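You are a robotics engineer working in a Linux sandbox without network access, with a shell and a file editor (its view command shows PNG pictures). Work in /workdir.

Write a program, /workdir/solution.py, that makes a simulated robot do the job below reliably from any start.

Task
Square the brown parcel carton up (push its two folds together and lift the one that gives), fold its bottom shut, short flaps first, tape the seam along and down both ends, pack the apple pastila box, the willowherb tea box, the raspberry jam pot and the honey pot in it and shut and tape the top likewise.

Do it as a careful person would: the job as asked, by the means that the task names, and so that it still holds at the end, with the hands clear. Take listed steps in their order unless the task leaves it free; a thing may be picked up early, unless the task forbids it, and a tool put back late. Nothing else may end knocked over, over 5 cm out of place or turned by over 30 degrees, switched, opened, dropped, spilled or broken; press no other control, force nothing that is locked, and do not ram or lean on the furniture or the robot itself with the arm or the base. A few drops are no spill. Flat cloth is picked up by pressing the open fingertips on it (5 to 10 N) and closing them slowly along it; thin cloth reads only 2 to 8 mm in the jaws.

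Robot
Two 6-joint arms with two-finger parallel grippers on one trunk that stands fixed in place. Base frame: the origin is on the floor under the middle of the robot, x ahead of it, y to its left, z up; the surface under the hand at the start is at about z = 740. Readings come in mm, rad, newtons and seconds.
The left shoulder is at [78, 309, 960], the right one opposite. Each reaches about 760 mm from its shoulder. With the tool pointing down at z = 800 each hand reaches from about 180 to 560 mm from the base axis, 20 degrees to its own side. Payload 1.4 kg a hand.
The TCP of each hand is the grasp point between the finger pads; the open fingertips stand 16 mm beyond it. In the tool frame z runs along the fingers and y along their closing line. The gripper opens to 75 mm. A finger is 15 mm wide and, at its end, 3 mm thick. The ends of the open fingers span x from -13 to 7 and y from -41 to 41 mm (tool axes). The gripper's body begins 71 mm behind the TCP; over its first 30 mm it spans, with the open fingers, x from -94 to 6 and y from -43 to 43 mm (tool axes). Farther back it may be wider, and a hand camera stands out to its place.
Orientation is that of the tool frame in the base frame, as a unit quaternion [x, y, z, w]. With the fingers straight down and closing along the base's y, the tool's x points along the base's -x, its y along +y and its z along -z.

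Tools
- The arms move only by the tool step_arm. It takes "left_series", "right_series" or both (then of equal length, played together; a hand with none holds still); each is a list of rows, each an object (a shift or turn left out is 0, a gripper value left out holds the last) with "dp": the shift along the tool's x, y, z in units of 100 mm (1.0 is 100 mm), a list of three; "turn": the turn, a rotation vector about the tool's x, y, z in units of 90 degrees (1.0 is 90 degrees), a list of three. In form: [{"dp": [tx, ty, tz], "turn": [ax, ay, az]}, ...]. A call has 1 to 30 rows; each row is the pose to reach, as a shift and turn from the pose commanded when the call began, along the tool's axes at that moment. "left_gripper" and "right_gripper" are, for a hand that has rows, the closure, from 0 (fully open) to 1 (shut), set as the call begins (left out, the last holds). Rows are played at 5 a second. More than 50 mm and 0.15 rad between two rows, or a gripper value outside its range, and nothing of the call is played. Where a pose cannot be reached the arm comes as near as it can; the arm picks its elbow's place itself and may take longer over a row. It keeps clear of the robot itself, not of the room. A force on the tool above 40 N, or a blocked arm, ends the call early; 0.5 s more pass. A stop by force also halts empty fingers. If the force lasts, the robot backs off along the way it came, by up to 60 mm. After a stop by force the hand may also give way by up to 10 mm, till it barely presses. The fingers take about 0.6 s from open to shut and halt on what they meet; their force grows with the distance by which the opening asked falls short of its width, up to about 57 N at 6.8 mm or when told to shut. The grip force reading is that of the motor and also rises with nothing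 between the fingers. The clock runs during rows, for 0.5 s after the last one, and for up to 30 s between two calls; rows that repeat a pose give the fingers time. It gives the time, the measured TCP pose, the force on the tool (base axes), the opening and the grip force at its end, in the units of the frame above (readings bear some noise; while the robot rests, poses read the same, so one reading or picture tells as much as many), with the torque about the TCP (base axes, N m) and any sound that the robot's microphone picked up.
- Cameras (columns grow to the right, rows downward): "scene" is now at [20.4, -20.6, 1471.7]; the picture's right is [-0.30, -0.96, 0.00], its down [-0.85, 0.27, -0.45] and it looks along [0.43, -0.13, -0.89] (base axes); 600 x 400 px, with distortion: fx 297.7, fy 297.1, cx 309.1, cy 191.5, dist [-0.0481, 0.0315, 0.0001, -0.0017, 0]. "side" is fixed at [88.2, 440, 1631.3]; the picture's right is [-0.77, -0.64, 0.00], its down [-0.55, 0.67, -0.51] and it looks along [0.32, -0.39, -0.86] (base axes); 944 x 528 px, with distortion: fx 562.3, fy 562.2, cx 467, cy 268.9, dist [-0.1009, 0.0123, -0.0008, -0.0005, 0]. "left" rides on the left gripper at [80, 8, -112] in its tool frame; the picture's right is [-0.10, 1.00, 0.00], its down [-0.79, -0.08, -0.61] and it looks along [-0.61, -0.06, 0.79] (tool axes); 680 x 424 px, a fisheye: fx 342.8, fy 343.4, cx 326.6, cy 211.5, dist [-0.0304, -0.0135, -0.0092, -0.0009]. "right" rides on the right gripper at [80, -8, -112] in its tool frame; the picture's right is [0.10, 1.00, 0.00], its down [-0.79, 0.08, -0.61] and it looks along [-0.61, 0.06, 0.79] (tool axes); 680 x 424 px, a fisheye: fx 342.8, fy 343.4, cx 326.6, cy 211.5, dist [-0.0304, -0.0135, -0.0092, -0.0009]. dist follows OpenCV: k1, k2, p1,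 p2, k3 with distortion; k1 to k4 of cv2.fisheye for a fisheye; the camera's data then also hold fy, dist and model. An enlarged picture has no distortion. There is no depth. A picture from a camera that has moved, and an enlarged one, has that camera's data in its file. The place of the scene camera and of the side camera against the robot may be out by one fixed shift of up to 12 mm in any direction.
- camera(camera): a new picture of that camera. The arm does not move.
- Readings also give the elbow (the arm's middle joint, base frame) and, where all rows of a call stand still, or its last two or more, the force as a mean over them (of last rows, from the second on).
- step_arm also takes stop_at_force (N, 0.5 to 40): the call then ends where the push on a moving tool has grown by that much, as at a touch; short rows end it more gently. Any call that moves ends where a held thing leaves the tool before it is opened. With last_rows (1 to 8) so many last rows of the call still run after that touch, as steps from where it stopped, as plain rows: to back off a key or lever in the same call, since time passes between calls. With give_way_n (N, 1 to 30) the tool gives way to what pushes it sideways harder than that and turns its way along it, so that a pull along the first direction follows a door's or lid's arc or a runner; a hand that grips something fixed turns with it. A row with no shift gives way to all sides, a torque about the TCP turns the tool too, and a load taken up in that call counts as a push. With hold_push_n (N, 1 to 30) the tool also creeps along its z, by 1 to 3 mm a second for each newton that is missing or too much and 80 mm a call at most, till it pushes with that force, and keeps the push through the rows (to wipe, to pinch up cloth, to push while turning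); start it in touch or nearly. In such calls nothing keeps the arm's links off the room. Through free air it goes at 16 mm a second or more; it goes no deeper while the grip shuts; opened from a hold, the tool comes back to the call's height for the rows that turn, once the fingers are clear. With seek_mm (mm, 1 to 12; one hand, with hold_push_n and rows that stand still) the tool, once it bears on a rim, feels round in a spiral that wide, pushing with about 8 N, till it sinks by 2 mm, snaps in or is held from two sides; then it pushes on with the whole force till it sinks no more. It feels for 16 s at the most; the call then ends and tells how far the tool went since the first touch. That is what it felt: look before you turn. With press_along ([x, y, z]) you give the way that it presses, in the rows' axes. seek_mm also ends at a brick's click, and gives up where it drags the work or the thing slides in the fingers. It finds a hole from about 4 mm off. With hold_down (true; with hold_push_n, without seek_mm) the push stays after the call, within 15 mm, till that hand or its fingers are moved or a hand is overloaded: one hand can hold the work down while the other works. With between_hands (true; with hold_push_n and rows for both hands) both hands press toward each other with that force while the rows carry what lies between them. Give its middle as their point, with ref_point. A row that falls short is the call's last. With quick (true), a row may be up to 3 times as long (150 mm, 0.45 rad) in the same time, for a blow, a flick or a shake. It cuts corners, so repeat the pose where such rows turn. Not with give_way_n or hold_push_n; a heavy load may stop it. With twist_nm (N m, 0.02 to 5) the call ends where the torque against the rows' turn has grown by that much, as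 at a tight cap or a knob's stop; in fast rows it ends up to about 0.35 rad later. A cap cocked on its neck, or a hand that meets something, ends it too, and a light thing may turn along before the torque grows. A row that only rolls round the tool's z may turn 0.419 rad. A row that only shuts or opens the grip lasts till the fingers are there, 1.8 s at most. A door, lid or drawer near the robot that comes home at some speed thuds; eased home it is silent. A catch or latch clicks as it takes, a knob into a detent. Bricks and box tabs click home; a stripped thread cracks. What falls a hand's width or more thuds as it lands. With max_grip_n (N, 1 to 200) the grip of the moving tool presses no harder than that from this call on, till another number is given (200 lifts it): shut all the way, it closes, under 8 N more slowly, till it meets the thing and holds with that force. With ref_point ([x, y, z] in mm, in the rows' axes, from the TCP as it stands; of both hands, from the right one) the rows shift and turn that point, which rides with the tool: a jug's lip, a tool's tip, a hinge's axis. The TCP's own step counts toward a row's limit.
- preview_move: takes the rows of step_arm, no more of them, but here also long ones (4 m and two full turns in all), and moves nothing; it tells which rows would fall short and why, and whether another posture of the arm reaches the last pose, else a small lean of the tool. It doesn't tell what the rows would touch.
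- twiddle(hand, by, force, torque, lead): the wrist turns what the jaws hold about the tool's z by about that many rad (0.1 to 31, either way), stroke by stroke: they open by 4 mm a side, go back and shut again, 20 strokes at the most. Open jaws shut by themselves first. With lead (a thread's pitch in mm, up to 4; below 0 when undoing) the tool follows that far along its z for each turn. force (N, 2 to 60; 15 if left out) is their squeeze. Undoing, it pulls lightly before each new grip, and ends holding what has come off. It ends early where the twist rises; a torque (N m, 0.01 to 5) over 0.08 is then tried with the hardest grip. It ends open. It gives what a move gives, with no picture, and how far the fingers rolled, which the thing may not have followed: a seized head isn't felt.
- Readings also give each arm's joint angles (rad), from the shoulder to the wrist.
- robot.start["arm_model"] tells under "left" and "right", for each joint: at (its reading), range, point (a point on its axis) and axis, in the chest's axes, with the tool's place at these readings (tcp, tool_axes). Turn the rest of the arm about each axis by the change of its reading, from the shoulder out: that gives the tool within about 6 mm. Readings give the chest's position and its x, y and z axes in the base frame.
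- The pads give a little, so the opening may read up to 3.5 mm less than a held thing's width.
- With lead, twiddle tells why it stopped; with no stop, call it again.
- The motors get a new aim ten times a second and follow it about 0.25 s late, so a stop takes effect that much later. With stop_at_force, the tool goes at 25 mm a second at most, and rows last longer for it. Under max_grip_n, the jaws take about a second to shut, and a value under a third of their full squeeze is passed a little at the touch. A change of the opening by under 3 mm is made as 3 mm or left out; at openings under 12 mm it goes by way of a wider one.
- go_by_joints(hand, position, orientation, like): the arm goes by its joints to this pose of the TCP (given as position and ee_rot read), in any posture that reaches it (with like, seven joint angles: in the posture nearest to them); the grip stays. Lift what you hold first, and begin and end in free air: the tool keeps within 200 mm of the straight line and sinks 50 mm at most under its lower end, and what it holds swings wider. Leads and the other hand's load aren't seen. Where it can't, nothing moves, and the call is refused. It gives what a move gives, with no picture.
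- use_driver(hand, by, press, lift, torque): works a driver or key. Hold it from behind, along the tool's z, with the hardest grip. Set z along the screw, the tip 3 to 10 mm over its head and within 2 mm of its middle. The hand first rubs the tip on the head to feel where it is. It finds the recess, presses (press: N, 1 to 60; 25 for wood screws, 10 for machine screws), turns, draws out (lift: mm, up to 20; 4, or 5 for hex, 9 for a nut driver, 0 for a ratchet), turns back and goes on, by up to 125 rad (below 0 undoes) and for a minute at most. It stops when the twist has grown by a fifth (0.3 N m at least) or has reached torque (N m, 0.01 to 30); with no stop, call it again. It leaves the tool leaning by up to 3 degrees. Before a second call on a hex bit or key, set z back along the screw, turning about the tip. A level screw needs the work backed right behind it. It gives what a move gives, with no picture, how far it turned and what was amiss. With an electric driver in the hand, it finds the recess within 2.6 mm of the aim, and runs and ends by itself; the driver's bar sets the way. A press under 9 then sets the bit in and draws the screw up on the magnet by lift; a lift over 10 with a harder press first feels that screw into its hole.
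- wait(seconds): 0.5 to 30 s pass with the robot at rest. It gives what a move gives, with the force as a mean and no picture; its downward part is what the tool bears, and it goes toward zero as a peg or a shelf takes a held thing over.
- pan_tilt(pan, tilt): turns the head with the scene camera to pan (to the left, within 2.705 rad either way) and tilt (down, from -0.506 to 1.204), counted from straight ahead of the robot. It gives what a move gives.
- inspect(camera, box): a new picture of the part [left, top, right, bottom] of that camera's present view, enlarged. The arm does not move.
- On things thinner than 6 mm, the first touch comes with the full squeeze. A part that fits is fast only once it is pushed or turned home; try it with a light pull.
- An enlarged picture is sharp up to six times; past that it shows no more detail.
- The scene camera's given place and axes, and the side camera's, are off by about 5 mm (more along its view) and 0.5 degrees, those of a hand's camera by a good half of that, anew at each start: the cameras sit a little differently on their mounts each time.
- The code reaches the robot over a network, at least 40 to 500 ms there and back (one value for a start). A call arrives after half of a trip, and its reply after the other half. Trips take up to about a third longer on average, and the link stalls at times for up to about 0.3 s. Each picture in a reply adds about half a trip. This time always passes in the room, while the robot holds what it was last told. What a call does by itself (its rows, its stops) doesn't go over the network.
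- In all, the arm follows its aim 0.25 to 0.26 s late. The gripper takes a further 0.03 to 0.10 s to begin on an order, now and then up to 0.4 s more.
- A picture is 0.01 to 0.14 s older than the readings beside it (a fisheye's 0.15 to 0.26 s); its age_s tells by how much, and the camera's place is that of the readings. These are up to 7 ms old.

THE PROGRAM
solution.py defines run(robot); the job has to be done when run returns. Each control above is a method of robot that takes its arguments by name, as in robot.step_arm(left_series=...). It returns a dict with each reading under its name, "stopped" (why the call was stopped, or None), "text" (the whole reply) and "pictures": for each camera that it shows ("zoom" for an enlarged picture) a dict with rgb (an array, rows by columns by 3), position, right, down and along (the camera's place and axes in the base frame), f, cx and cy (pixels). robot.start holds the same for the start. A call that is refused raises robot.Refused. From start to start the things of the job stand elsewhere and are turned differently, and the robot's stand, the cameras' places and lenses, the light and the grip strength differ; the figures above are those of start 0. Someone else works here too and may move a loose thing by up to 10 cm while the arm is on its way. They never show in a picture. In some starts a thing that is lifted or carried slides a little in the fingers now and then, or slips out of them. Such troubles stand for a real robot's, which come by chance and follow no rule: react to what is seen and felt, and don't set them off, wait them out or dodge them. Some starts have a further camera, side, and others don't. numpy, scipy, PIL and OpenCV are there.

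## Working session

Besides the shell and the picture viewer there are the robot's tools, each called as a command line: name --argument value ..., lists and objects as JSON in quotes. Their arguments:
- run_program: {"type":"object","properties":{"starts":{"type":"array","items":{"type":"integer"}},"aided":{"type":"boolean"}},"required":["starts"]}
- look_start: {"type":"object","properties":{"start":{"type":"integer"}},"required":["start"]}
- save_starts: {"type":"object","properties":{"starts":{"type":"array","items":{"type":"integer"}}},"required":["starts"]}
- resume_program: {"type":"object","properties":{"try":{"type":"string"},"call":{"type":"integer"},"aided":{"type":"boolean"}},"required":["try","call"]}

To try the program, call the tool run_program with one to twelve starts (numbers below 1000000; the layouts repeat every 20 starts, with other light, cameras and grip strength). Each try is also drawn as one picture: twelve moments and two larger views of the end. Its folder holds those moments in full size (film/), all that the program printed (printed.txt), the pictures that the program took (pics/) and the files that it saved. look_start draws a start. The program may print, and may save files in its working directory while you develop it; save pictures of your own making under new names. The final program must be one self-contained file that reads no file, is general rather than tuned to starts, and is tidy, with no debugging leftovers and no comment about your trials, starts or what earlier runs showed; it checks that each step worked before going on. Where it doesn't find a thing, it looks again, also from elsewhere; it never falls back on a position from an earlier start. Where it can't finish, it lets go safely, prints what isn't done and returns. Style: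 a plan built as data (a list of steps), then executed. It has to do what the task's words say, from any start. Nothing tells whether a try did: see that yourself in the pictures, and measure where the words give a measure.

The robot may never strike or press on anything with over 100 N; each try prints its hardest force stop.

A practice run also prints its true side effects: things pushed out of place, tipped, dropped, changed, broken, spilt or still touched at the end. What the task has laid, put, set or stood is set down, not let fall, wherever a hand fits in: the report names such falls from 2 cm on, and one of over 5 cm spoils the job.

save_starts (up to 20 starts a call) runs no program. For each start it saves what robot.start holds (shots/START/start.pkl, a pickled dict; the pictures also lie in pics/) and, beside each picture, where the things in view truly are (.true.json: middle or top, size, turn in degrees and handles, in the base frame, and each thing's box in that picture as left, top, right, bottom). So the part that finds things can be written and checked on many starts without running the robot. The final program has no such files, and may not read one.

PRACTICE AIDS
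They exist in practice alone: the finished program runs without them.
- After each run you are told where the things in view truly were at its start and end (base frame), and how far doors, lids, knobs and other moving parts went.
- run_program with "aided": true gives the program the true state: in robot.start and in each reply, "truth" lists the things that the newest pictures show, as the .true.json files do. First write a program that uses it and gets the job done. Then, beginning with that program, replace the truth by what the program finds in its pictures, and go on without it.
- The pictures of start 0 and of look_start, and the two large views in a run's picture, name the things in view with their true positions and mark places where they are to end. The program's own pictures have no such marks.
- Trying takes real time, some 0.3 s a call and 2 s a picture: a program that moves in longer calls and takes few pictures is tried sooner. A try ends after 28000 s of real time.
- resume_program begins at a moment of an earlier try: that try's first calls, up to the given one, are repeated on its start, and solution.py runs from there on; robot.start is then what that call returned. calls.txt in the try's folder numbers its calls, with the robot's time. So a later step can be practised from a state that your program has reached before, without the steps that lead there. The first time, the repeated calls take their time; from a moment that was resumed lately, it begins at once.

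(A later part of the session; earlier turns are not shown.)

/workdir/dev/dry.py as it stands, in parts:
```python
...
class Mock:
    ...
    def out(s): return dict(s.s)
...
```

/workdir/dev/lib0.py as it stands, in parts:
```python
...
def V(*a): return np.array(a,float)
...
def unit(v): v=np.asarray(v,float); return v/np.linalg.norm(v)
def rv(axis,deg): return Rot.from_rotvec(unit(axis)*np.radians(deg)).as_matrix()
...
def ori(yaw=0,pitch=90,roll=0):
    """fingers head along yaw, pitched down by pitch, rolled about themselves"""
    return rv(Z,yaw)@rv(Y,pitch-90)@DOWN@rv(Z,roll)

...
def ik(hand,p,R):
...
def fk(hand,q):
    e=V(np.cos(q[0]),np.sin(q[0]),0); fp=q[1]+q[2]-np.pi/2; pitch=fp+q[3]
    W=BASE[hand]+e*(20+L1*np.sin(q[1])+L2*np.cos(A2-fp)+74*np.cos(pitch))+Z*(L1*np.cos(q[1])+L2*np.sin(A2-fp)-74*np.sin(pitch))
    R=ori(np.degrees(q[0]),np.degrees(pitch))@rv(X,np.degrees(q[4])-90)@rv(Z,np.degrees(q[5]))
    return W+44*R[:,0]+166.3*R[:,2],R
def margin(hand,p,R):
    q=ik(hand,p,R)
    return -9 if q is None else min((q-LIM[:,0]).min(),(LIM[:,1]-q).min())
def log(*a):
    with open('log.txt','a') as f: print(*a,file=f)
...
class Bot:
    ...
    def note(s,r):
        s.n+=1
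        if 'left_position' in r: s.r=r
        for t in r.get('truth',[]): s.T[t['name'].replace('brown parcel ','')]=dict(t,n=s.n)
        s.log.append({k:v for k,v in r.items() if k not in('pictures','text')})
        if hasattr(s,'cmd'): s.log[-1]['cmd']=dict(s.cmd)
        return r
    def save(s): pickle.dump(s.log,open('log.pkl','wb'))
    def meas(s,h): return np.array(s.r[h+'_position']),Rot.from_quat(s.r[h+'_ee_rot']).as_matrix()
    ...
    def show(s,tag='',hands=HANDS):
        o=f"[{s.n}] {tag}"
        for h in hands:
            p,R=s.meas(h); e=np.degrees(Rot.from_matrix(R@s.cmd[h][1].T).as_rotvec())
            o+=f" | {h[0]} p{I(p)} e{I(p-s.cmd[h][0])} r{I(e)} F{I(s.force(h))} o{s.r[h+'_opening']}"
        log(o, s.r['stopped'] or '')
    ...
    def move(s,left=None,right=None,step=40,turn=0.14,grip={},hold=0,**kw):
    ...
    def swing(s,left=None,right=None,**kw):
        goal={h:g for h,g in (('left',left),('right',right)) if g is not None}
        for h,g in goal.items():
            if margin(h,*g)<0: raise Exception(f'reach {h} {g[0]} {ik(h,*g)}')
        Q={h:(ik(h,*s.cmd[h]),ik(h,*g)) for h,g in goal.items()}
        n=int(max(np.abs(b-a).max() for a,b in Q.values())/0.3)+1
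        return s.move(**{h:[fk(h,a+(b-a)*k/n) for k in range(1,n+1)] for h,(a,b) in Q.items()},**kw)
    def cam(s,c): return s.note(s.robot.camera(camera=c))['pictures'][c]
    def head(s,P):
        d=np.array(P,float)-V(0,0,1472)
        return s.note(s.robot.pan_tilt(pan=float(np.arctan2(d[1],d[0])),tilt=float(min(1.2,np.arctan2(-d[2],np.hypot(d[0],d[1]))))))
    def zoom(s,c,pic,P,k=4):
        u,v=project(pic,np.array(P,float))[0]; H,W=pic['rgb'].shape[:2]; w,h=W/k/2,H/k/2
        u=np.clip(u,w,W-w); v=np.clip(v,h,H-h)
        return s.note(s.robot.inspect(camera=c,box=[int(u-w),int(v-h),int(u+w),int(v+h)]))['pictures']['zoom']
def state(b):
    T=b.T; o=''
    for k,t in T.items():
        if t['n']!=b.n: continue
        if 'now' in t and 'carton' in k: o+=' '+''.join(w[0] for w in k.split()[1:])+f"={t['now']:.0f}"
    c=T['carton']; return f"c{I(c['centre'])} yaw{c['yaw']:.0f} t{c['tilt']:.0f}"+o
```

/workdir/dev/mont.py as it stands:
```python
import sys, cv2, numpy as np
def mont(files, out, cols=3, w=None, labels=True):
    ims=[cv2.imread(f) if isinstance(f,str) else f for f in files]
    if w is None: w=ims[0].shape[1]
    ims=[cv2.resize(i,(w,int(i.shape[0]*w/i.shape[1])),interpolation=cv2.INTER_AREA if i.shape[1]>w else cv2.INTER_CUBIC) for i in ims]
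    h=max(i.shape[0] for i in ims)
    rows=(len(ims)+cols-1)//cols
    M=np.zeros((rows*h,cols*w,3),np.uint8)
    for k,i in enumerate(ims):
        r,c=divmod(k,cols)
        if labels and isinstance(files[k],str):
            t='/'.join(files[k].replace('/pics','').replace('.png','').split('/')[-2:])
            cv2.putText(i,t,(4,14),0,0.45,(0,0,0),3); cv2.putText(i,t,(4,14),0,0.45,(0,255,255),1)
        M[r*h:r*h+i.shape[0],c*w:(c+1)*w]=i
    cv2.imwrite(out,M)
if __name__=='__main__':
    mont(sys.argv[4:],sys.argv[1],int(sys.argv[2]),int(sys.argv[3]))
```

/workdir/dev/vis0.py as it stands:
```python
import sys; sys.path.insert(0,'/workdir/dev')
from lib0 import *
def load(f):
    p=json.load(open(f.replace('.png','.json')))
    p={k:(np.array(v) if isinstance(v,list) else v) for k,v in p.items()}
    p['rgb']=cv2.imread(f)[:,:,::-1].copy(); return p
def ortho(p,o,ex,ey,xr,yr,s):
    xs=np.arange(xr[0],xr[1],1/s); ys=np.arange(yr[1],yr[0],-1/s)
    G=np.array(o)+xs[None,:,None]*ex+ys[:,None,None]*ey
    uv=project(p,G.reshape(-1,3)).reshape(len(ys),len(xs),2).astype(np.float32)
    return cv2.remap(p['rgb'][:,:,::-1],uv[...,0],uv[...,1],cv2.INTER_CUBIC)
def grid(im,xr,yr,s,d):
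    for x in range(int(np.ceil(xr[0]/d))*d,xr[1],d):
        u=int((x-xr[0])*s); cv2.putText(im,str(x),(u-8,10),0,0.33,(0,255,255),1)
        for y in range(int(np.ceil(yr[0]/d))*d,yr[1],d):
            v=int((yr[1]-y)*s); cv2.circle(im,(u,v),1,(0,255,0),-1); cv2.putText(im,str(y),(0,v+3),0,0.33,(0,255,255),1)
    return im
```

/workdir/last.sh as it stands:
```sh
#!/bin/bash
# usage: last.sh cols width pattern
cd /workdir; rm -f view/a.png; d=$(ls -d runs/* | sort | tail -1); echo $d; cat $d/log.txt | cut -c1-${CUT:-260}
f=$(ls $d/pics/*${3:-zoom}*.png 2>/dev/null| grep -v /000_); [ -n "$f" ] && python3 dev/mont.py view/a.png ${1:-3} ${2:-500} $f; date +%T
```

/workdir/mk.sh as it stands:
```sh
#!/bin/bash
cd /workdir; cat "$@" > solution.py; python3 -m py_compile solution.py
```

View /workdir/view/a.png

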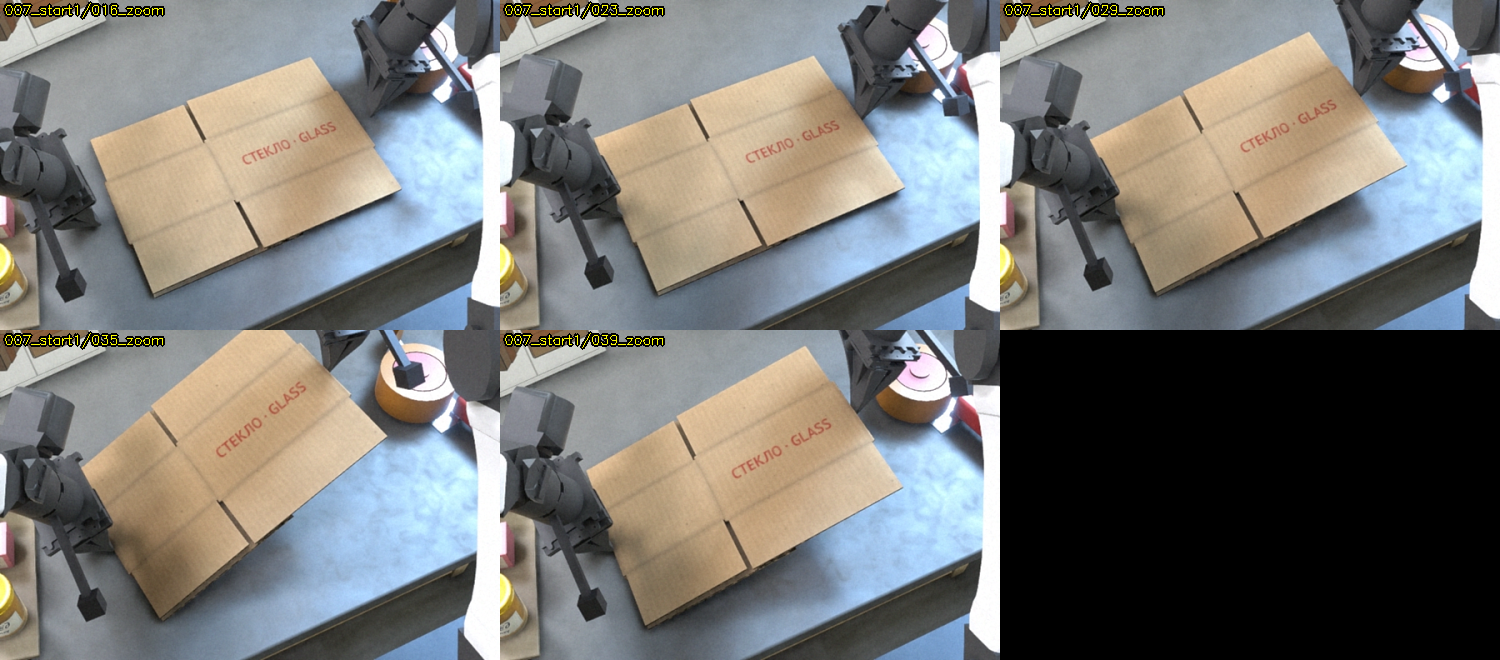

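```bash
cd /workdir && cat >> dev/lib0.py <<'E'
def jac(h,q):
    p,R=fk(h,q); J=np.zeros((6,6))
    for i in range(6):
        p2,R2=fk(h,q+1e-5*np.eye(6)[i]); J[:3,i]=(p2-p)/1e-2; J[3:,i]=Rot.from_matrix(R2@R.T).as_rotvec()/1e-5
    return J
E
python3 - <<'E'
import sys; sys.path.insert(0,'dev')
from lib0 import *
np.set_printoptions(precision=3)
L=pickle.load(open('runs/007_start1/log.pkl','rb'))
for h,ii in (('right',(3,6,10,15,23,26,28)),('left',(3,10,28))):
  for i in ii:
    r=L[i]; q=ik(h,V(*r[h+'_position']),Rot.from_quat(r[h+'_ee_rot']).as_matrix()); qc=ik(h,*r['cmd'][h])
    t=jac(h,q).T@V(*r[h+'_ft_force'],*r[h+'_ft_torque'])
    print(i,q-qc,t.round(2))
p=None
from vis0 import *
p=load('runs/005_start1/pics/014_zoom.png'); xr,yr=(-130,270),(-140,140)
cv2.imwrite('view/a.png',grid(ortho(p,[449,-173,751],-Y,X,xr,yr,2.5),xr,yr,2.5,20))
E
```

```text
3 [ 0.    -0.021  0.006 -0.003  0.008  0.006] [-0.   -0.34 -0.32 -0.1   0.03  0.01]
6 [ 0.001 -0.015 -0.002  0.001  0.01   0.006] [ 0.28  0.23  0.27  0.16 -0.02  0.04]
10 [-0.003 -0.062 -0.006  0.05  -0.004  0.005] [-0.28 -3.11 -0.78  1.09 -0.24  0.18]
15 [-0.015 -0.009 -0.01  -0.01   0.018 -0.009] [-0.91 -1.77 -1.69 -0.7   0.2  -0.12]
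23 [-0.031  0.008 -0.01  -0.061  0.051 -0.028] [-1.64 -0.4  -1.28 -1.08  0.62 -0.28]
26 [-0.068 -0.008 -0.027 -0.096  0.145 -0.057] [-4.77 -1.59 -2.33 -1.35  1.8  -0.58]
28 [-0.11  -0.03  -0.054 -0.162  0.271 -0.092] [-7.69 -3.51 -4.15 -2.05  2.92 -0.93]
3 [ 0.004 -0.013 -0.014  0.017 -0.005  0.004] [-0.36 -0.39 -0.19  0.01  0.13 -0.07]
10 [ 0.004 -0.055 -0.018  0.063  0.007  0.002] [-0.13 -3.39 -0.44  0.86  0.52  0.04]
28 [ 0.01   0.002 -0.025  0.046 -0.014  0.   ] [ 1.54 -2.47 -1.35 -0.25 -0.18 -0.19]
```

View /workdir/view/a.png

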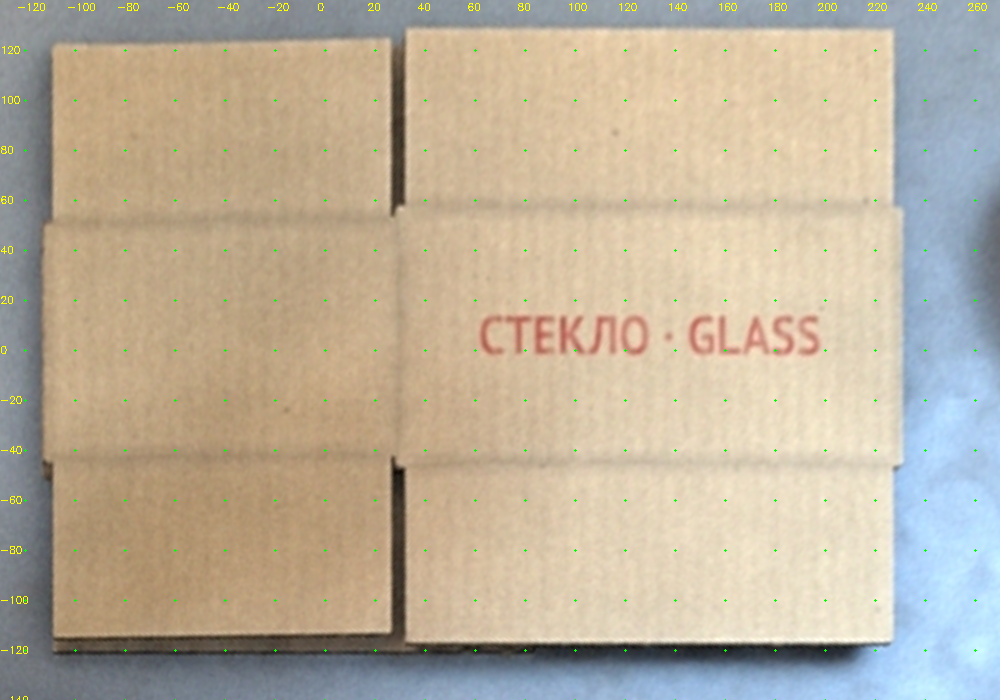

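```bash
cd /workdir && cat >> dev/lib0.py <<'E'
KP=V(80,80,80,10,10,10)
def push(h,pose,F,at=None):
    q=ik(h,*pose); F=np.array(F,float)
    if q is None: raise Exception(f'reach {h} {pose[0]}')
    M=np.cross((pose[1]@V(-3,0,16) if at is None else at-pose[0])/1000,F)
    return fk(h,q+jac(h,q).T@np.r_[F,M]/KP)
def tip(P,R): return (P-R@V(-3,0,16),R)
def resumed(robot,run,call):
    import glob
    L=pickle.load(open(glob.glob(f'/workdir/runs/{run}*/log.pkl')[0],'rb'))
    b=Bot(robot,dict(L[call]['cmd'])); b.log=L[:call+1]; b.n=call
    for i,e in enumerate(b.log):
        for t in e.get('truth',[]): b.T[t['name'].replace('brown parcel ','')]=dict(t,n=i)
    return b
E
sed -i "s/if 'now' in t and 'carton' in k:/if 'now' in t and 'carton' in k and abs(t['now'])>0.5 and 'back wall' not in k:/" dev/lib0.py
cat > dev/e3.py <<'E'
def run(robot):
    b=resumed(robot,'007',13)
    c=b.T['carton']; Rc=rv(Z,c['yaw']+90); C=V(*c['centre'][:2],740)
    W=lambda x,y,z: C+Rc@V(x,y,z)
    RL=Rc@rv(X,-25)@ori(0,78); RR=Rc@rv(X,8)@ori(0,80)
    b.move(left=tip(W(0,125,10),RL),right=tip(W(0,-265,10),RR))
    b.move(left=tip(W(-3,115,-6),RL),right=tip(W(-3,-255,-4),RR)); b.show()
    p=b.cam('scene')
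    for F,z in ((3,0),(10,0),(20,0),(20,10),(20,20),(28,20),(35,20),(35,30)):
        b.move(left=push('left',tip(W(-3,103,-6),RL),[0,-F,0]),right=push('right',tip(W(-3,-243,z-4),RR),[0,F,0]),step=15,hold=2); b.show(f'{F} {z}'); log(state(b))
        if b.r['stopped']: break
    b.zoom('scene',p,W(0,-70,0),2.5)
    b.cam('left'); b.cam('right')
    b.save()
E
./mk.sh dev/lib0.py dev/e3.py; python3 dev/dry.py 1 007 13 2>&1 | tail -1; sed -n 11,14p runs/007*/calls.txt
```

```text
dry ok
11 18.7 s step_arm
12 18.9 s camera
13 19.2 s inspect
14 20.8 s step_arm
```

resume_program --try "007_start1" --call 13 --aided true

```text
start 1: the program ran to its end; ended at 36 s after 14 calls; force stops 0; side effects: none; picture: runs/008_start1/film.png
truly, at the start (base frame, mm): brown parcel carton middle [449.0, -173.0, 742.0], turned -90.0 degrees; apple pastila box middle [503.0, 98.0, 765.0], turned -104.0 degrees; brown parcel carton inside top [404.0, -173.0, 813.0], turned -90.0 degrees; willowherb tea box middle [584.0, 79.0, 783.0], turned -104.0 degrees; raspberry jam pot middle [428.0, 162.0, 785.0], turned -104.0 degrees; honey pot middle [407.0, 76.0, 785.0], turned -104.0 degrees; brown parcel carton left bottom flap middle [366.0, -143.0, 748.0], turned to 0.0 degrees (shut 90.0, open 0.0); brown parcel carton front bottom flap middle [362.0, -173.0, 742.0], turned to 0.0 degrees (shut 90.0, open 0.0); brown parcel carton left wall middle [449.0, -143.0, 748.0], turned to 2.0 degrees (shut 90.0, open 0.0); brown parcel carton back bottom flap middle [362.0, -313.0, 751.0], turned to 0.0 degrees (shut 90.0, open 0.0); brown parcel carton back wall middle [448.0, -313.0, 751.0], turned to 178.0 degrees (shut 90.0, open 0.0); brown parcel carton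 left top flap middle [531.0, -143.0, 748.0], turned to 0.0 degrees (shut 90.0, open 0.0); brown parcel carton front top flap middle [535.0, -174.0, 742.0], turned to 0.0 degrees (shut 90.0, open 0.0); brown parcel carton back top flap middle [535.0, -313.0, 751.0], turned to 0.0 degrees (shut 90.0, open 0.0); parcel goods board middle [495.0, 100.0, 744.0], turned -104.0 degrees
truly, at the end (base frame, mm): brown parcel carton middle [461.0, -79.0, 742.0], turned -101.0 degrees; apple pastila box middle [503.0, 98.0, 765.0], turned -104.0 degrees; brown parcel carton inside top [418.0, -70.0, 813.0], turned -101.0 degrees; willowherb tea box middle [584.0, 79.0, 783.0], turned -104.0 degrees; raspberry jam pot middle [428.0, 162.0, 785.0], turned -104.0 degrees; honey pot middle [407.0, 76.0, 785.0], turned -104.0 degrees; brown parcel carton right bottom flap middle [347.0, -229.0, 744.0], turned to -0.0 degrees (shut 90.0, open 0.0); brown parcel carton right wall middle [428.0, -246.0, 744.0], turned to 2.0 degrees (shut 90.0, open 0.0); brown parcel carton back bottom flap middle [349.0, -199.0, 751.0], turned to 0.0 degrees (shut 90.0, open 0.0); brown parcel carton back wall middle [434.0, -216.0, 751.0], turned to 178.0 degrees (shut 90.0, open 0.0); brown parcel carton back top flap middle [519.0, -233.0, 751.0], turned to 0.0 degrees (shut 90.0, open 0.0); brown parcel carton front bottom flap middle [377.0, -62.0, 742.0], turned to 0.0 degrees (shut 90.0, open 0.0); brown parcel carton left bottom flap middle [386.0, -33.0, 748.0], turned to 0.0 degrees (shut 90.0, open 0.0); brown parcel carton left wall middle [467.0, -49.0, 748.0], turned to 2.0 degrees (shut 90.0, open 0.0); brown parcel carton front top flap middle [546.0, -96.0, 742.0], turned to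 0.0 degrees (shut 90.0, open 0.0); brown parcel carton left top flap middle [548.0, -65.0, 748.0], turned to 0.0 degrees (shut 90.0, open 0.0)
truly, parts that move: brown parcel carton left bottom flap turns from 90 (shut) to 0 (open) degrees: 0 at the start, 0 to 0 on the way, 0 at the end; brown parcel carton front bottom flap turns from 90 (shut) to 0 (open) degrees: 0 at the start, 0 to 0 on the way, 0 at the end; brown parcel carton left wall turns from 90 (shut) to 0 (open) degrees: 2 at the start, 2 to 2 on the way, 2 at the end; brown parcel carton back bottom flap turns from 90 (shut) to 0 (open) degrees: 0 at the start, 0 to 0 on the way, 0 at the end; brown parcel carton back wall turns from 90 (shut) to 0 (open) degrees: 178 at the start, 178 to 178 on the way, 178 at the end; brown parcel carton left top flap turns from 90 (shut) to 0 (open) degrees: 0 at the start, 0 to 0 on the way, 0 at the end; brown parcel carton front top flap turns from 90 (shut) to 0 (open) degrees: 0 at the start, 0 to 0 on the way, 0 at the end; brown parcel carton back top flap turns from 90 (shut) to 0 (open) degrees: 0 at the start, 0 to 0 on the way, 0 at the end
```

```bash
cd /workdir && ./last.sh 3 500 '[ftm]'
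```

```text
runs/008_start1
[15]  | l p(443,-49,754) e(3,3,7) r(0,0,0) F(-2,2,1) o0.0 | r p(441,-438,757) e(0,-8,6) r(0,0,0) F(1,-2,5) o0.0 
[17] 3 0 | l p(442,-76,761) e(2,6,3) r(1,0,0) F(-2,3,0) o0.0 | r p(442,-428,757) e(5,-27,6) r(-5,-1,-1) F(1,-6,3) o0.0 
c(448,-178,742) yaw-90 t0 lw=2
[18] 10 0 | l p(438,-115,781) e(-1,7,-5) r(1,1,0) F(-3,2,0) o0.0 | r p(428,-369,758) e(3,-6,5) r(-1,-1,0) F(0,0,0) o0.0 
c(454,-122,742) yaw-94 t0 lw=2
[19] 20 0 | l p(427,-166,817) e(-1,7,-14) r(2,1,1) F(-1,1,-1) o0.0 | r p(410,-317,767) e(2,-7,3) r(-1,-1,0) F(0,1,2) o0.0 
c(461,-79,742) yaw-101 t0 lw=2
[20] 20 10 | l p(427,-166,817) e(-1,7,-14) r(2,1,1) F(0,0,0) o0.0 | r p(405,-314,769) e(-3,-3,-4) r(-1,1,0) F(0,0,0) o0.0 
c(461,-79,742) yaw-101 t0 lw=2
[21] 20 20 | l p(427,-166,817) e(-1,7,-14) r(2,1,1) F(0,2,0) o0.0 | r p(403,-312,776) e(-6,-1,-8) r(0,1,0) F(0,0,-1) o0.0 
c(461,-79,742) yaw-101 t0 lw=2
[22] 28 20 | l p(411,-202,852) e(-2,7,-18) r(2,1,1) F(0,0,-1) o0.0 | r p(396,-277,795) e(1,-3,-3) r(-1,0,0) F(1,-1,-1) o0.0 
c(461,-79,742) yaw-101 t0 lw=2
[23] 35 20 | l p(394,-229,888) e(0,5,-18) r(2,1,0) F(0,1,0) o0.0 | r p(383,-246,811) e(0,-3,-2) r(-1,0,0) F(0,0,1) o0.0 
c(461,-79,742) yaw-101 t0 lw=2
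[24] 35 30 | l p(394,-229,888) e(0,5,-18) r(2,1,0) F(0,0,-1) o0.0 | r p(379,-245,815) e(-5,-1,-9) r(0,1,0) F(0,0,-1) o0.0 
c(461,-79,742) yaw-101 t0 lw=2
08:34:03
```

```bash
cd /workdir && cat > dev/e3.py <<'E'
def run(robot):
    b=resumed(robot,'007',13)
    c=b.T['carton']; Rc=rv(Z,c['yaw']+90); C=V(*c['centre'][:2],740)
    W=lambda x,y,z: C+Rc@V(x,y,z)
    RL=Rc@rv(X,-20)@ori(0,80); RR=Rc@rv(X,8)@ori(0,85)
    b.move(left=tip(W(0,125,10),RL),right=tip(W(0,-265,10),RR))
    b.move(left=tip(W(-3,115,-8),RL),right=tip(W(-3,-255,-6),RR)); b.show()
    b.move(left=tip(W(-3,80,-10),RL),right=tip(W(-3,-220,-6),RR),step=10); b.show()
    p=b.cam('scene')
    for F,z in ((8,0),(14,0),(20,0),(20,10),(20,20),(27,20),(34,20),(34,30)):
        b.move(left=push('left',tip(W(-3,98,-6),RL),[0,-F,-6]),right=push('right',tip(W(-3,-248,z-4),RR),[0,F,0]),step=15,hold=2); b.show(f'{F} {z}'); log(state(b))
        if b.r['stopped'] or b.T['carton left wall']['now']>8: break
    b.zoom('scene',p,W(0,-70,0),2.5)
    b.cam('left'); b.cam('right')
    b.save()
E
./mk.sh dev/lib0.py dev/e3.py; python3 dev/dry.py 1 007 13 2>&1 | tail -1
```

```text
dry ok
```

resume_program --try "007_start1" --call 13 --aided true

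```text
start 1: the program ran to its end; ended at 36 s after 14 calls; force stops 0; side effects: parcel back is still touched; parcel left is still touched; picture: runs/009_start1/film.png
truly, at the start (base frame, mm): brown parcel carton middle [449.0, -173.0, 742.0], turned -90.0 degrees; apple pastila box middle [503.0, 98.0, 765.0], turned -104.0 degrees; brown parcel carton inside top [404.0, -173.0, 813.0], turned -90.0 degrees; willowherb tea box middle [584.0, 79.0, 783.0], turned -104.0 degrees; raspberry jam pot middle [428.0, 162.0, 785.0], turned -104.0 degrees; honey pot middle [407.0, 76.0, 785.0], turned -104.0 degrees; brown parcel carton left bottom flap middle [366.0, -143.0, 748.0], turned to 0.0 degrees (shut 90.0, open 0.0); brown parcel carton front bottom flap middle [362.0, -173.0, 742.0], turned to 0.0 degrees (shut 90.0, open 0.0); brown parcel carton left wall middle [449.0, -143.0, 748.0], turned to 2.0 degrees (shut 90.0, open 0.0); brown parcel carton back bottom flap middle [362.0, -313.0, 751.0], turned to 0.0 degrees (shut 90.0, open 0.0); brown parcel carton back wall middle [448.0, -313.0, 751.0], turned to 178.0 degrees (shut 90.0, open 0.0); brown parcel carton left top flap middle [531.0, -143.0, 748.0], turned to 0.0 degrees (shut 90.0, open 0.0); brown parcel carton front top flap middle [535.0, -174.0, 742.0], turned to 0.0 degrees (shut 90.0, open 0.0); brown parcel carton back top flap middle [535.0, -313.0, 751.0], turned to 0.0 degrees (shut 90.0, open 0.0); parcel goods board middle [495.0, 100.0, 744.0], turned -104.0 degrees
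truly, at the end (base frame, mm): brown parcel carton middle [448.0, -182.0, 742.0], turned -91.0 degrees; apple pastila box middle [503.0, 98.0, 765.0], turned -104.0 degrees; brown parcel carton inside top [403.0, -181.0, 814.0], turned -91.0 degrees; willowherb tea box middle [584.0, 79.0, 783.0], turned -104.0 degrees; raspberry jam pot middle [428.0, 162.0, 785.0], turned -104.0 degrees; honey pot middle [407.0, 76.0, 785.0], turned -104.0 degrees; brown parcel carton right wall middle [445.0, -352.0, 744.0], turned to 2.0 degrees (shut 90.0, open 0.0); brown parcel carton left wall middle [449.0, -152.0, 748.0], turned to 2.0 degrees (shut 90.0, open 0.0); brown parcel carton back wall middle [445.0, -322.0, 750.0], turned to 178.0 degrees (shut 90.0, open 0.0); brown parcel carton left bottom flap middle [366.0, -150.0, 748.0], turned to 0.0 degrees (shut 90.0, open 0.0); brown parcel carton right bottom flap middle [362.0, -350.0, 744.0], turned to -0.0 degrees (shut 90.0, open 0.0); brown parcel carton left top flap middle [531.0, -153.0, 748.0], turned to 0.0 degrees (shut 90.0, open 0.0); red tape gun middle [466.0, -557.0, 769.0], turned 10.0 degrees; brown parcel carton front bottom flap middle [362.0, -180.0, 742.0], turned to -0.0 degrees (shut 90.0, open 0.0); brown parcel carton back bottom flap middle [359.0, -320.0, 750.0], turned to 0.0 degrees (shut 90.0, open 0.0); brown parcel carton back top flap middle [532.0, -324.0, 750.0], turned to 0.0 degrees (shut 90.0, open 0.0)
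truly, parts that move: brown parcel carton left bottom flap turns from 90 (shut) to 0 (open) degrees: 0 at the start, 0 to 0 on the way, 0 at the end; brown parcel carton front bottom flap turns from 90 (shut) to 0 (open) degrees: 0 at the start, 0 to 0 on the way, -0 at the end; brown parcel carton left wall turns from 90 (shut) to 0 (open) degrees: 2 at the start, 2 to 2 on the way, 2 at the end; brown parcel carton back bottom flap turns from 90 (shut) to 0 (open) degrees: 0 at the start, 0 to 0 on the way, 0 at the end; brown parcel carton back wall turns from 90 (shut) to 0 (open) degrees: 178 at the start, 178 to 178 on the way, 178 at the end; brown parcel carton left top flap turns from 90 (shut) to 0 (open) degrees: 0 at the start, 0 to 0 on the way, 0 at the end; brown parcel carton front top flap turns from 90 (shut) to 0 (open) degrees: 0 at the start, 0 to 0 on the way, 0 at the end; brown parcel carton back top flap turns from 90 (shut) to 0 (open) degrees: 0 at the start, 0 to 0 on the way, 0 at the end
```

```bash
cd /workdir && ./last.sh 3 500 '[tm].'
```

```text
runs/009_start1
[15]  | l p(443,-49,754) e(3,4,8) r(0,0,0) F(-5,5,3) o0.0 | r p(442,-438,756) e(0,-8,7) r(0,0,0) F(2,-3,5) o0.0 
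[16]  | l p(447,-76,755) e(7,12,10) r(1,0,1) F(-4,6,3) o0.0 | r p(444,-426,756) e(2,-31,7) r(-5,0,0) F(1,-5,4) o0.0 
[18] 8 0 | l p(446,-77,755) e(18,25,10) r(5,-1,3) F(1,8,8) o0.0 | r p(441,-424,756) e(10,-45,3) r(-10,-3,0) F(-2,-6,1) o0.0 
c(449,-181,742) yaw-91 t0 lw=2 rw=2
[19] 14 0 | l p(446,-79,756) e(19,59,-12) r(11,0,5) F(1,13,6) o0.0 | r p(441,-422,756) e(19,-75,-2) r(-16,-5,0) F(-1,-13,0) o0.0 
c(449,-181,742) yaw-91 t0 lw=2 rw=2
[20] 20 0 | l p(445,-81,757) e(23,92,-37) r(18,2,8) F(2,18,8) o0.0 | r p(441,-419,756) e(29,-103,-9) r(-22,-8,1) F(0,-20,1) o0.0 
c(449,-181,742) yaw-91 t0 lw=2 rw=2
[21] 20 10 | l p(445,-81,757) e(23,92,-37) r(18,2,8) F(1,17,9) o0.0 | r p(441,-419,757) e(28,-103,-19) r(-22,-8,1) F(0,-21,-1) o0.0 
c(449,-181,742) yaw-91 t0 lw=2 rw=2
[22] 20 20 | l p(445,-81,757) e(23,92,-37) r(18,2,8) F(0,19,7) o0.0 | r p(439,-419,766) e(25,-103,-20) r(-22,-7,1) F(0,-20,0) o0.0 
c(449,-181,745) yaw-91 t2 lw=2 rw=2
[23] 27 20 | l p(445,-84,758) e(34,125,-70) r(26,3,12) F(0,25,7) o0.0 | r p(438,-416,768) e(35,-133,-30) r(-29,-11,3) F(0,-25,1) o0.0 
c(448,-181,745) yaw-91 t2 lw=2 rw=2
   >> ['stops so far: 1', 'stopped in row 5 (right hand): the arm was blocked (hand on something outside); the commanded pose is now the measured one']
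[24] 34 20 | l p(443,-74,757) e(0,0,0) r(0,0,0) F(-2,2,0) o0.0 | r p(444,-429,767) e(0,0,0) r(0,0,0) F(0,-1,0) o0.0 stopped in row 5 (right hand): the arm was blocked (hand on something outside); the commanded pose is now the measured one
c(448,-182,742) yaw-91 t0 lw=2 rw=2
08:35:24
```

```bash
cd /workdir && cat > dev/e4.py <<'E'
def run(robot):
    b=Bot(robot)
    b.swing(right=([330,-60,1200],ori(70,0,45)))
    b.head([330,-100,1200]); p=b.cam('scene'); out=[]
    P=V(330,-60,1200); v=unit(P+V(-15,-40,0)-p['position']); z=unit(np.cross(Z,v))
    for y,g in ((v,0),(np.cross(v,z),0),(np.cross(v,z),1)):
        Rs=[np.column_stack([np.cross(s*y,z),s*y,z]) for s in (1,-1)]
        R=max(Rs,key=lambda R:margin('right',P,R))
        b.swing(right=(P,R),grip=dict(right=g),hold=3); b.show()
        out.append((b.meas('right'),b.zoom('scene',p,P-z*60,2.2),b.zoom('scene',p,P-z*10,6)))
    pickle.dump(out,open('out.pkl','wb'))
E
./mk.sh dev/lib0.py dev/e4.py; python3 dev/dry.py 1 2>&1 | tail -1
```

```text
dry ok
```

run_program --starts '[1]'

```text
start 1: the program ran to its end; ended at 15 s after 12 calls; force stops 0; side effects: none; picture: runs/010_start1/film.png
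truly, at the start (base frame, mm): brown parcel carton middle [449.0, -173.0, 742.0], turned -90.0 degrees; apple pastila box middle [503.0, 98.0, 765.0], turned -104.0 degrees; brown parcel carton inside top [404.0, -173.0, 813.0], turned -90.0 degrees; willowherb tea box middle [584.0, 79.0, 783.0], turned -104.0 degrees; raspberry jam pot middle [428.0, 162.0, 785.0], turned -104.0 degrees; honey pot middle [407.0, 76.0, 785.0], turned -104.0 degrees; brown parcel carton left bottom flap middle [366.0, -143.0, 748.0], turned to 0.0 degrees (shut 90.0, open 0.0); brown parcel carton front bottom flap middle [362.0, -173.0, 742.0], turned to 0.0 degrees (shut 90.0, open 0.0); brown parcel carton left wall middle [449.0, -143.0, 748.0], turned to 2.0 degrees (shut 90.0, open 0.0); brown parcel carton back bottom flap middle [362.0, -313.0, 751.0], turned to 0.0 degrees (shut 90.0, open 0.0); brown parcel carton back wall middle [448.0, -313.0, 751.0], turned to 178.0 degrees (shut 90.0, open 0.0); brown parcel carton left top flap middle [531.0, -143.0, 748.0], turned to 0.0 degrees (shut 90.0, open 0.0); brown parcel carton front top flap middle [535.0, -174.0, 742.0], turned to 0.0 degrees (shut 90.0, open 0.0); brown parcel carton back top flap middle [535.0, -313.0, 751.0], turned to 0.0 degrees (shut 90.0, open 0.0); parcel goods board middle [495.0, 100.0, 744.0], turned -104.0 degrees
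truly, at the end (base frame, mm): brown parcel carton middle [449.0, -173.0, 742.0], turned -90.0 degrees; apple pastila box middle [503.0, 98.0, 765.0], turned -104.0 degrees; brown parcel carton inside top [404.0, -173.0, 813.0], turned -90.0 degrees; willowherb tea box middle [584.0, 79.0, 783.0], turned -104.0 degrees; raspberry jam pot middle [428.0, 162.0, 785.0], turned -104.0 degrees; honey pot middle [407.0, 76.0, 785.0], turned -104.0 degrees
truly, parts that move: brown parcel carton left bottom flap turns from 90 (shut) to 0 (open) degrees: 0 at the start, 0 to 0 on the way, 0 at the end; brown parcel carton front bottom flap turns from 90 (shut) to 0 (open) degrees: 0 at the start, 0 to 0 on the way, 0 at the end; brown parcel carton left wall turns from 90 (shut) to 0 (open) degrees: 2 at the start, 2 to 2 on the way, 2 at the end; brown parcel carton back bottom flap turns from 90 (shut) to 0 (open) degrees: 0 at the start, 0 to 0 on the way, 0 at the end; brown parcel carton back wall turns from 90 (shut) to 0 (open) degrees: 178 at the start, 178 to 178 on the way, 178 at the end; brown parcel carton left top flap turns from 90 (shut) to 0 (open) degrees: 0 at the start, 0 to 0 on the way, 0 at the end; brown parcel carton front top flap turns from 90 (shut) to 0 (open) degrees: 0 at the start, 0 to 0 on the way, 0 at the end; brown parcel carton back top flap turns from 90 (shut) to 0 (open) degrees: 0 at the start, 0 to 0 on the way, 0 at the end
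```

```bash
cd /workdir && python3 - <<'E'
import sys,glob; sys.path.insert(0,'dev')
from vis0 import *
o=pickle.load(open(sorted(glob.glob('runs/*/out.pkl'))[-1],'rb')); ims=[]
for k,((p,R),a,c) in enumerate(o):
    xr,yr=(-150,35),((-115,110) if k==0 else (-112,113))
    ex,ey=R[:,2],R[:,0 if k==0 else 1]
    A=ortho(a,p,ex,ey,xr,yr,3.3); B=ortho(c,p,ex,ey,xr,yr,3.3); m=cv2.erode((B.sum(2)>0).astype(np.uint8),np.ones((5,5)))>0; A[m]=B[m]
    A=(255*(A/255.)**0.6).astype(np.uint8)
    ims.append(grid(A,xr,yr,3.3,20))
cv2.imwrite('view/a.png',np.hstack(ims))
E
```

```text
(no output)
```

View /workdir/view/a.png

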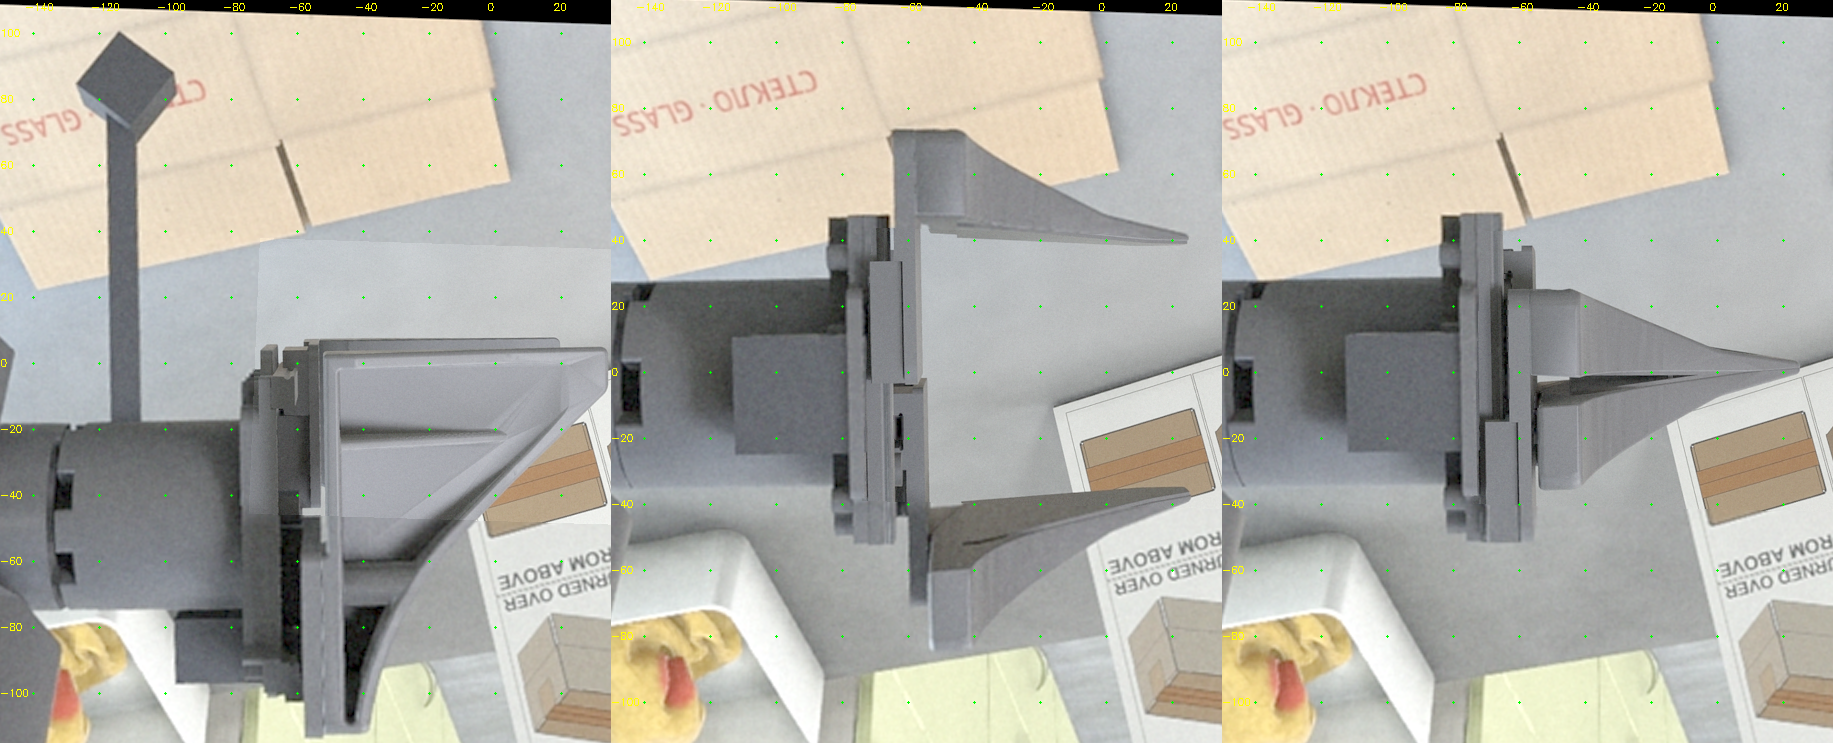

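```bash
cd /workdir && sed -i 's/V(-3,0,16)/V(0,0,16)/g' dev/lib0.py && cat > dev/e5.py <<'E'
def run(robot):
    b=resumed(robot,'007',13)
    c=b.T['carton']; Rc=rv(Z,c['yaw']+90); C=V(*c['centre'][:2],740)
    W=lambda x,y,z: C+Rc@V(x,y,z)
    RL=Rc@rv(X,-25)@ori(0,75); RR=Rc@ori(0,60)
    b.move(left=[tip(W(0,125,40),RL),tip(W(0,60,40),RL)],right=[tip(W(0,-265,60),b.cmd['right'][1]),tip(W(-140,-150,40),RR)])
    b.move(left=push('left',tip(W(0,60,2),RL),[0,0,-10]),right=tip(W(-140,-150,0),RR)); b.show()
    p=b.cam('scene')
    arc=lambda a,r: tip(W(-50-r*np.cos(np.radians(a)),-150,8+r*np.sin(np.radians(a))-6),RR)
    b.move(right=arc(0,70),step=5); b.show(); log(state(b))
    for a in (10,20,35):
        b.move(right=arc(a,68),step=5); b.show(a); log(state(b))
    b.zoom('scene',p,W(0,-70,0),2.5)
    b.move(right=arc(20,85),step=5); b.show('off'); log(state(b))
    b.note(robot.wait(seconds=2)); log(state(b))
    b.save()
E
./mk.sh dev/lib0.py dev/e5.py; python3 dev/dry.py 1 007 13 2>&1 | tail -1
```

```text
dry ok
```

resume_program --try "007_start1" --call 13 --aided true

```text
start 1: the program ran to its end; ended at 34 s after 10 calls; force stops 0; side effects: none; picture: runs/011_start1/film.png
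truly, at the start (base frame, mm): brown parcel carton middle [449.0, -173.0, 742.0], turned -90.0 degrees; apple pastila box middle [503.0, 98.0, 765.0], turned -104.0 degrees; brown parcel carton inside top [404.0, -173.0, 813.0], turned -90.0 degrees; willowherb tea box middle [584.0, 79.0, 783.0], turned -104.0 degrees; raspberry jam pot middle [428.0, 162.0, 785.0], turned -104.0 degrees; honey pot middle [407.0, 76.0, 785.0], turned -104.0 degrees; brown parcel carton left bottom flap middle [366.0, -143.0, 748.0], turned to 0.0 degrees (shut 90.0, open 0.0); brown parcel carton front bottom flap middle [362.0, -173.0, 742.0], turned to 0.0 degrees (shut 90.0, open 0.0); brown parcel carton left wall middle [449.0, -143.0, 748.0], turned to 2.0 degrees (shut 90.0, open 0.0); brown parcel carton back bottom flap middle [362.0, -313.0, 751.0], turned to 0.0 degrees (shut 90.0, open 0.0); brown parcel carton back wall middle [448.0, -313.0, 751.0], turned to 178.0 degrees (shut 90.0, open 0.0); brown parcel carton left top flap middle [531.0, -143.0, 748.0], turned to 0.0 degrees (shut 90.0, open 0.0); brown parcel carton front top flap middle [535.0, -174.0, 742.0], turned to 0.0 degrees (shut 90.0, open 0.0); brown parcel carton back top flap middle [535.0, -313.0, 751.0], turned to 0.0 degrees (shut 90.0, open 0.0); parcel goods board middle [495.0, 100.0, 744.0], turned -104.0 degrees
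truly, at the end (base frame, mm): brown parcel carton middle [463.0, -171.0, 742.0], turned -89.0 degrees; apple pastila box middle [503.0, 98.0, 765.0], turned -104.0 degrees; brown parcel carton inside top [418.0, -172.0, 813.0], turned -89.0 degrees; willowherb tea box middle [584.0, 79.0, 783.0], turned -104.0 degrees; raspberry jam pot middle [428.0, 162.0, 785.0], turned -104.0 degrees; honey pot middle [407.0, 76.0, 785.0], turned -104.0 degrees; brown parcel carton left wall middle [462.0, -141.0, 748.0], turned to 2.0 degrees (shut 90.0, open 0.0); brown parcel carton back bottom flap middle [378.0, -312.0, 750.0], turned to 0.5 degrees (shut 90.0, open 0.0); brown parcel carton left bottom flap middle [380.0, -142.0, 748.0], turned to -0.0 degrees (shut 90.0, open 0.0); brown parcel carton right bottom flap middle [382.0, -342.0, 744.0], turned to -0.1 degrees (shut 90.0, open 0.0); brown parcel carton front bottom flap middle [376.0, -172.0, 742.0], turned to 0.0 degrees (shut 90.0, open 0.0); brown parcel carton left top flap middle [545.0, -140.0, 748.0], turned to 0.0 degrees (shut 90.0, open 0.0); brown parcel carton front top flap middle [549.0, -170.0, 742.0], turned to 0.0 degrees (shut 90.0, open 0.0); brown parcel carton back wall middle [464.0, -311.0, 751.0], turned to 178.0 degrees (shut 90.0, open 0.0); parcel goods board middle [495.0, 100.0, 744.0], turned -104.0 degrees; brown parcel carton back top flap middle [551.0, -310.0, 751.0], turned to 0.0 degrees (shut 90.0, open 0.0)
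truly, parts that move: brown parcel carton left bottom flap turns from 90 (shut) to 0 (open) degrees: 0 at the start, 0 to 0 on the way, -0 at the end; brown parcel carton front bottom flap turns from 90 (shut) to 0 (open) degrees: 0 at the start, 0 to 0 on the way, 0 at the end; brown parcel carton left wall turns from 90 (shut) to 0 (open) degrees: 2 at the start, 2 to 2 on the way, 2 at the end; brown parcel carton back bottom flap turns from 90 (shut) to 0 (open) degrees: 0 at the start, 0 to 0.6 on the way, 0.5 at the end; brown parcel carton back wall turns from 90 (shut) to 0 (open) degrees: 178 at the start, 178 to 178 on the way, 178 at the end; brown parcel carton left top flap turns from 90 (shut) to 0 (open) degrees: 0 at the start, 0 to 0 on the way, 0 at the end; brown parcel carton front top flap turns from 90 (shut) to 0 (open) degrees: 0 at the start, 0 to 0 on the way, 0 at the end; brown parcel carton back top flap turns from 90 (shut) to 0 (open) degrees: 0 at the start, 0 to 0 on the way, 0 at the end
```

```bash
cd /workdir && ./last.sh 3 500
```

```text
runs/011_start1
   >> ["right hand out of reach, approached as far as the arm can: row 7 (row 7: the arm would meet the robot's body; short by 13.0 mm and 0.035 rad)"]
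   >> ["right hand out of reach, approached as far as the arm can: row 1 (row 1: the arm would meet the robot's body; short by 14.0 mm and 0.017 rad)"]
[15]  | l p(438,-96,771) e(0,0,0) r(0,0,0) F(-2,2,1) o0.0 | r p(312,-332,795) e(0,0,0) r(0,0,0) F(1,-2,-1) o0.0 
[17]  | l p(438,-96,771) e(0,0,0) r(0,0,0) F(0,0,0) o0.0 | r p(336,-325,768) e(15,-2,12) r(-1,-4,0) F(-2,-1,10) o0.0 
c(462,-171,745) yaw-89 t2 lw=2 rw=2 bbf=1
[18] 10 | l p(438,-96,771) e(0,0,0) r(0,0,0) F(-1,0,0) o0.0 | r p(320,-323,764) e(-4,0,-3) r(0,0,0) F(0,0,-2) o0.0 
c(463,-171,742) yaw-89 t0 lw=2 rw=2
[19] 20 | l p(438,-96,771) e(0,0,0) r(0,0,0) F(0,0,0) o0.0 | r p(323,-322,775) e(-4,0,-4) r(0,0,0) F(0,0,-2) o0.0 
c(463,-171,742) yaw-89 t0 lw=2 rw=2
[20] 35 | l p(438,-96,771) e(0,0,0) r(0,0,0) F(0,1,0) o0.0 | r p(330,-322,792) e(-5,1,-3) r(0,0,0) F(0,0,-3) o0.0 
c(463,-171,742) yaw-89 t0 lw=2 rw=2
   >> ["right hand out of reach, approached as far as the arm can: row 6 (row 6: the arm would meet the robot's body; short by 4.0 mm and 0.0 rad)"]
[22] off | l p(438,-96,771) e(0,0,0) r(0,0,0) F(0,1,1) o0.0 | r p(316,-321,786) e(0,0,0) r(0,0,0) F(0,1,0) o0.0 
c(463,-171,742) yaw-89 t0 lw=2 rw=2
c(463,-171,742) yaw-89 t0 lw=2 rw=2
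08:38:17
```

```bash
cd /workdir && python3 - <<'E'
s=open('dev/e5.py').read()
s=s.replace("RR=Rc@ori(0,60)","RR=Rc@ori(0,82,80)").replace("[tip(W(0,-265,60),b.cmd['right'][1]),tip(W(-140,-150,40),RR)]","[tip(W(0,-265,60),b.cmd['right'][1]),tip(W(-100,-150,60),b.cmd['right'][1]),tip(W(-140,-150,40),RR)]")
s=s.replace("    b.save()","""    for R,z in [(ori(0,60),z) for z in (700,720,740,760,780,820,850,870,890)]:
        p0,R0=b.cmd['right']
        rows=[{'dp':(R0.T@(V(x,-150,z)-p0)/100).tolist(),'turn':(Rot.from_matrix(R0.T@R).as_rotvec()/(np.pi/2)).tolist()} for x in range(380,230,-5)]
        log(z,robot.preview_move(right_series=rows)['text'][:150])
    b.save()""")
open('dev/e5.py','w').write(s)
E
./mk.sh dev/lib0.py dev/e5.py; python3 dev/dry.py 1 007 13 2>&1 | tail -1
```

```text
dry ok
```

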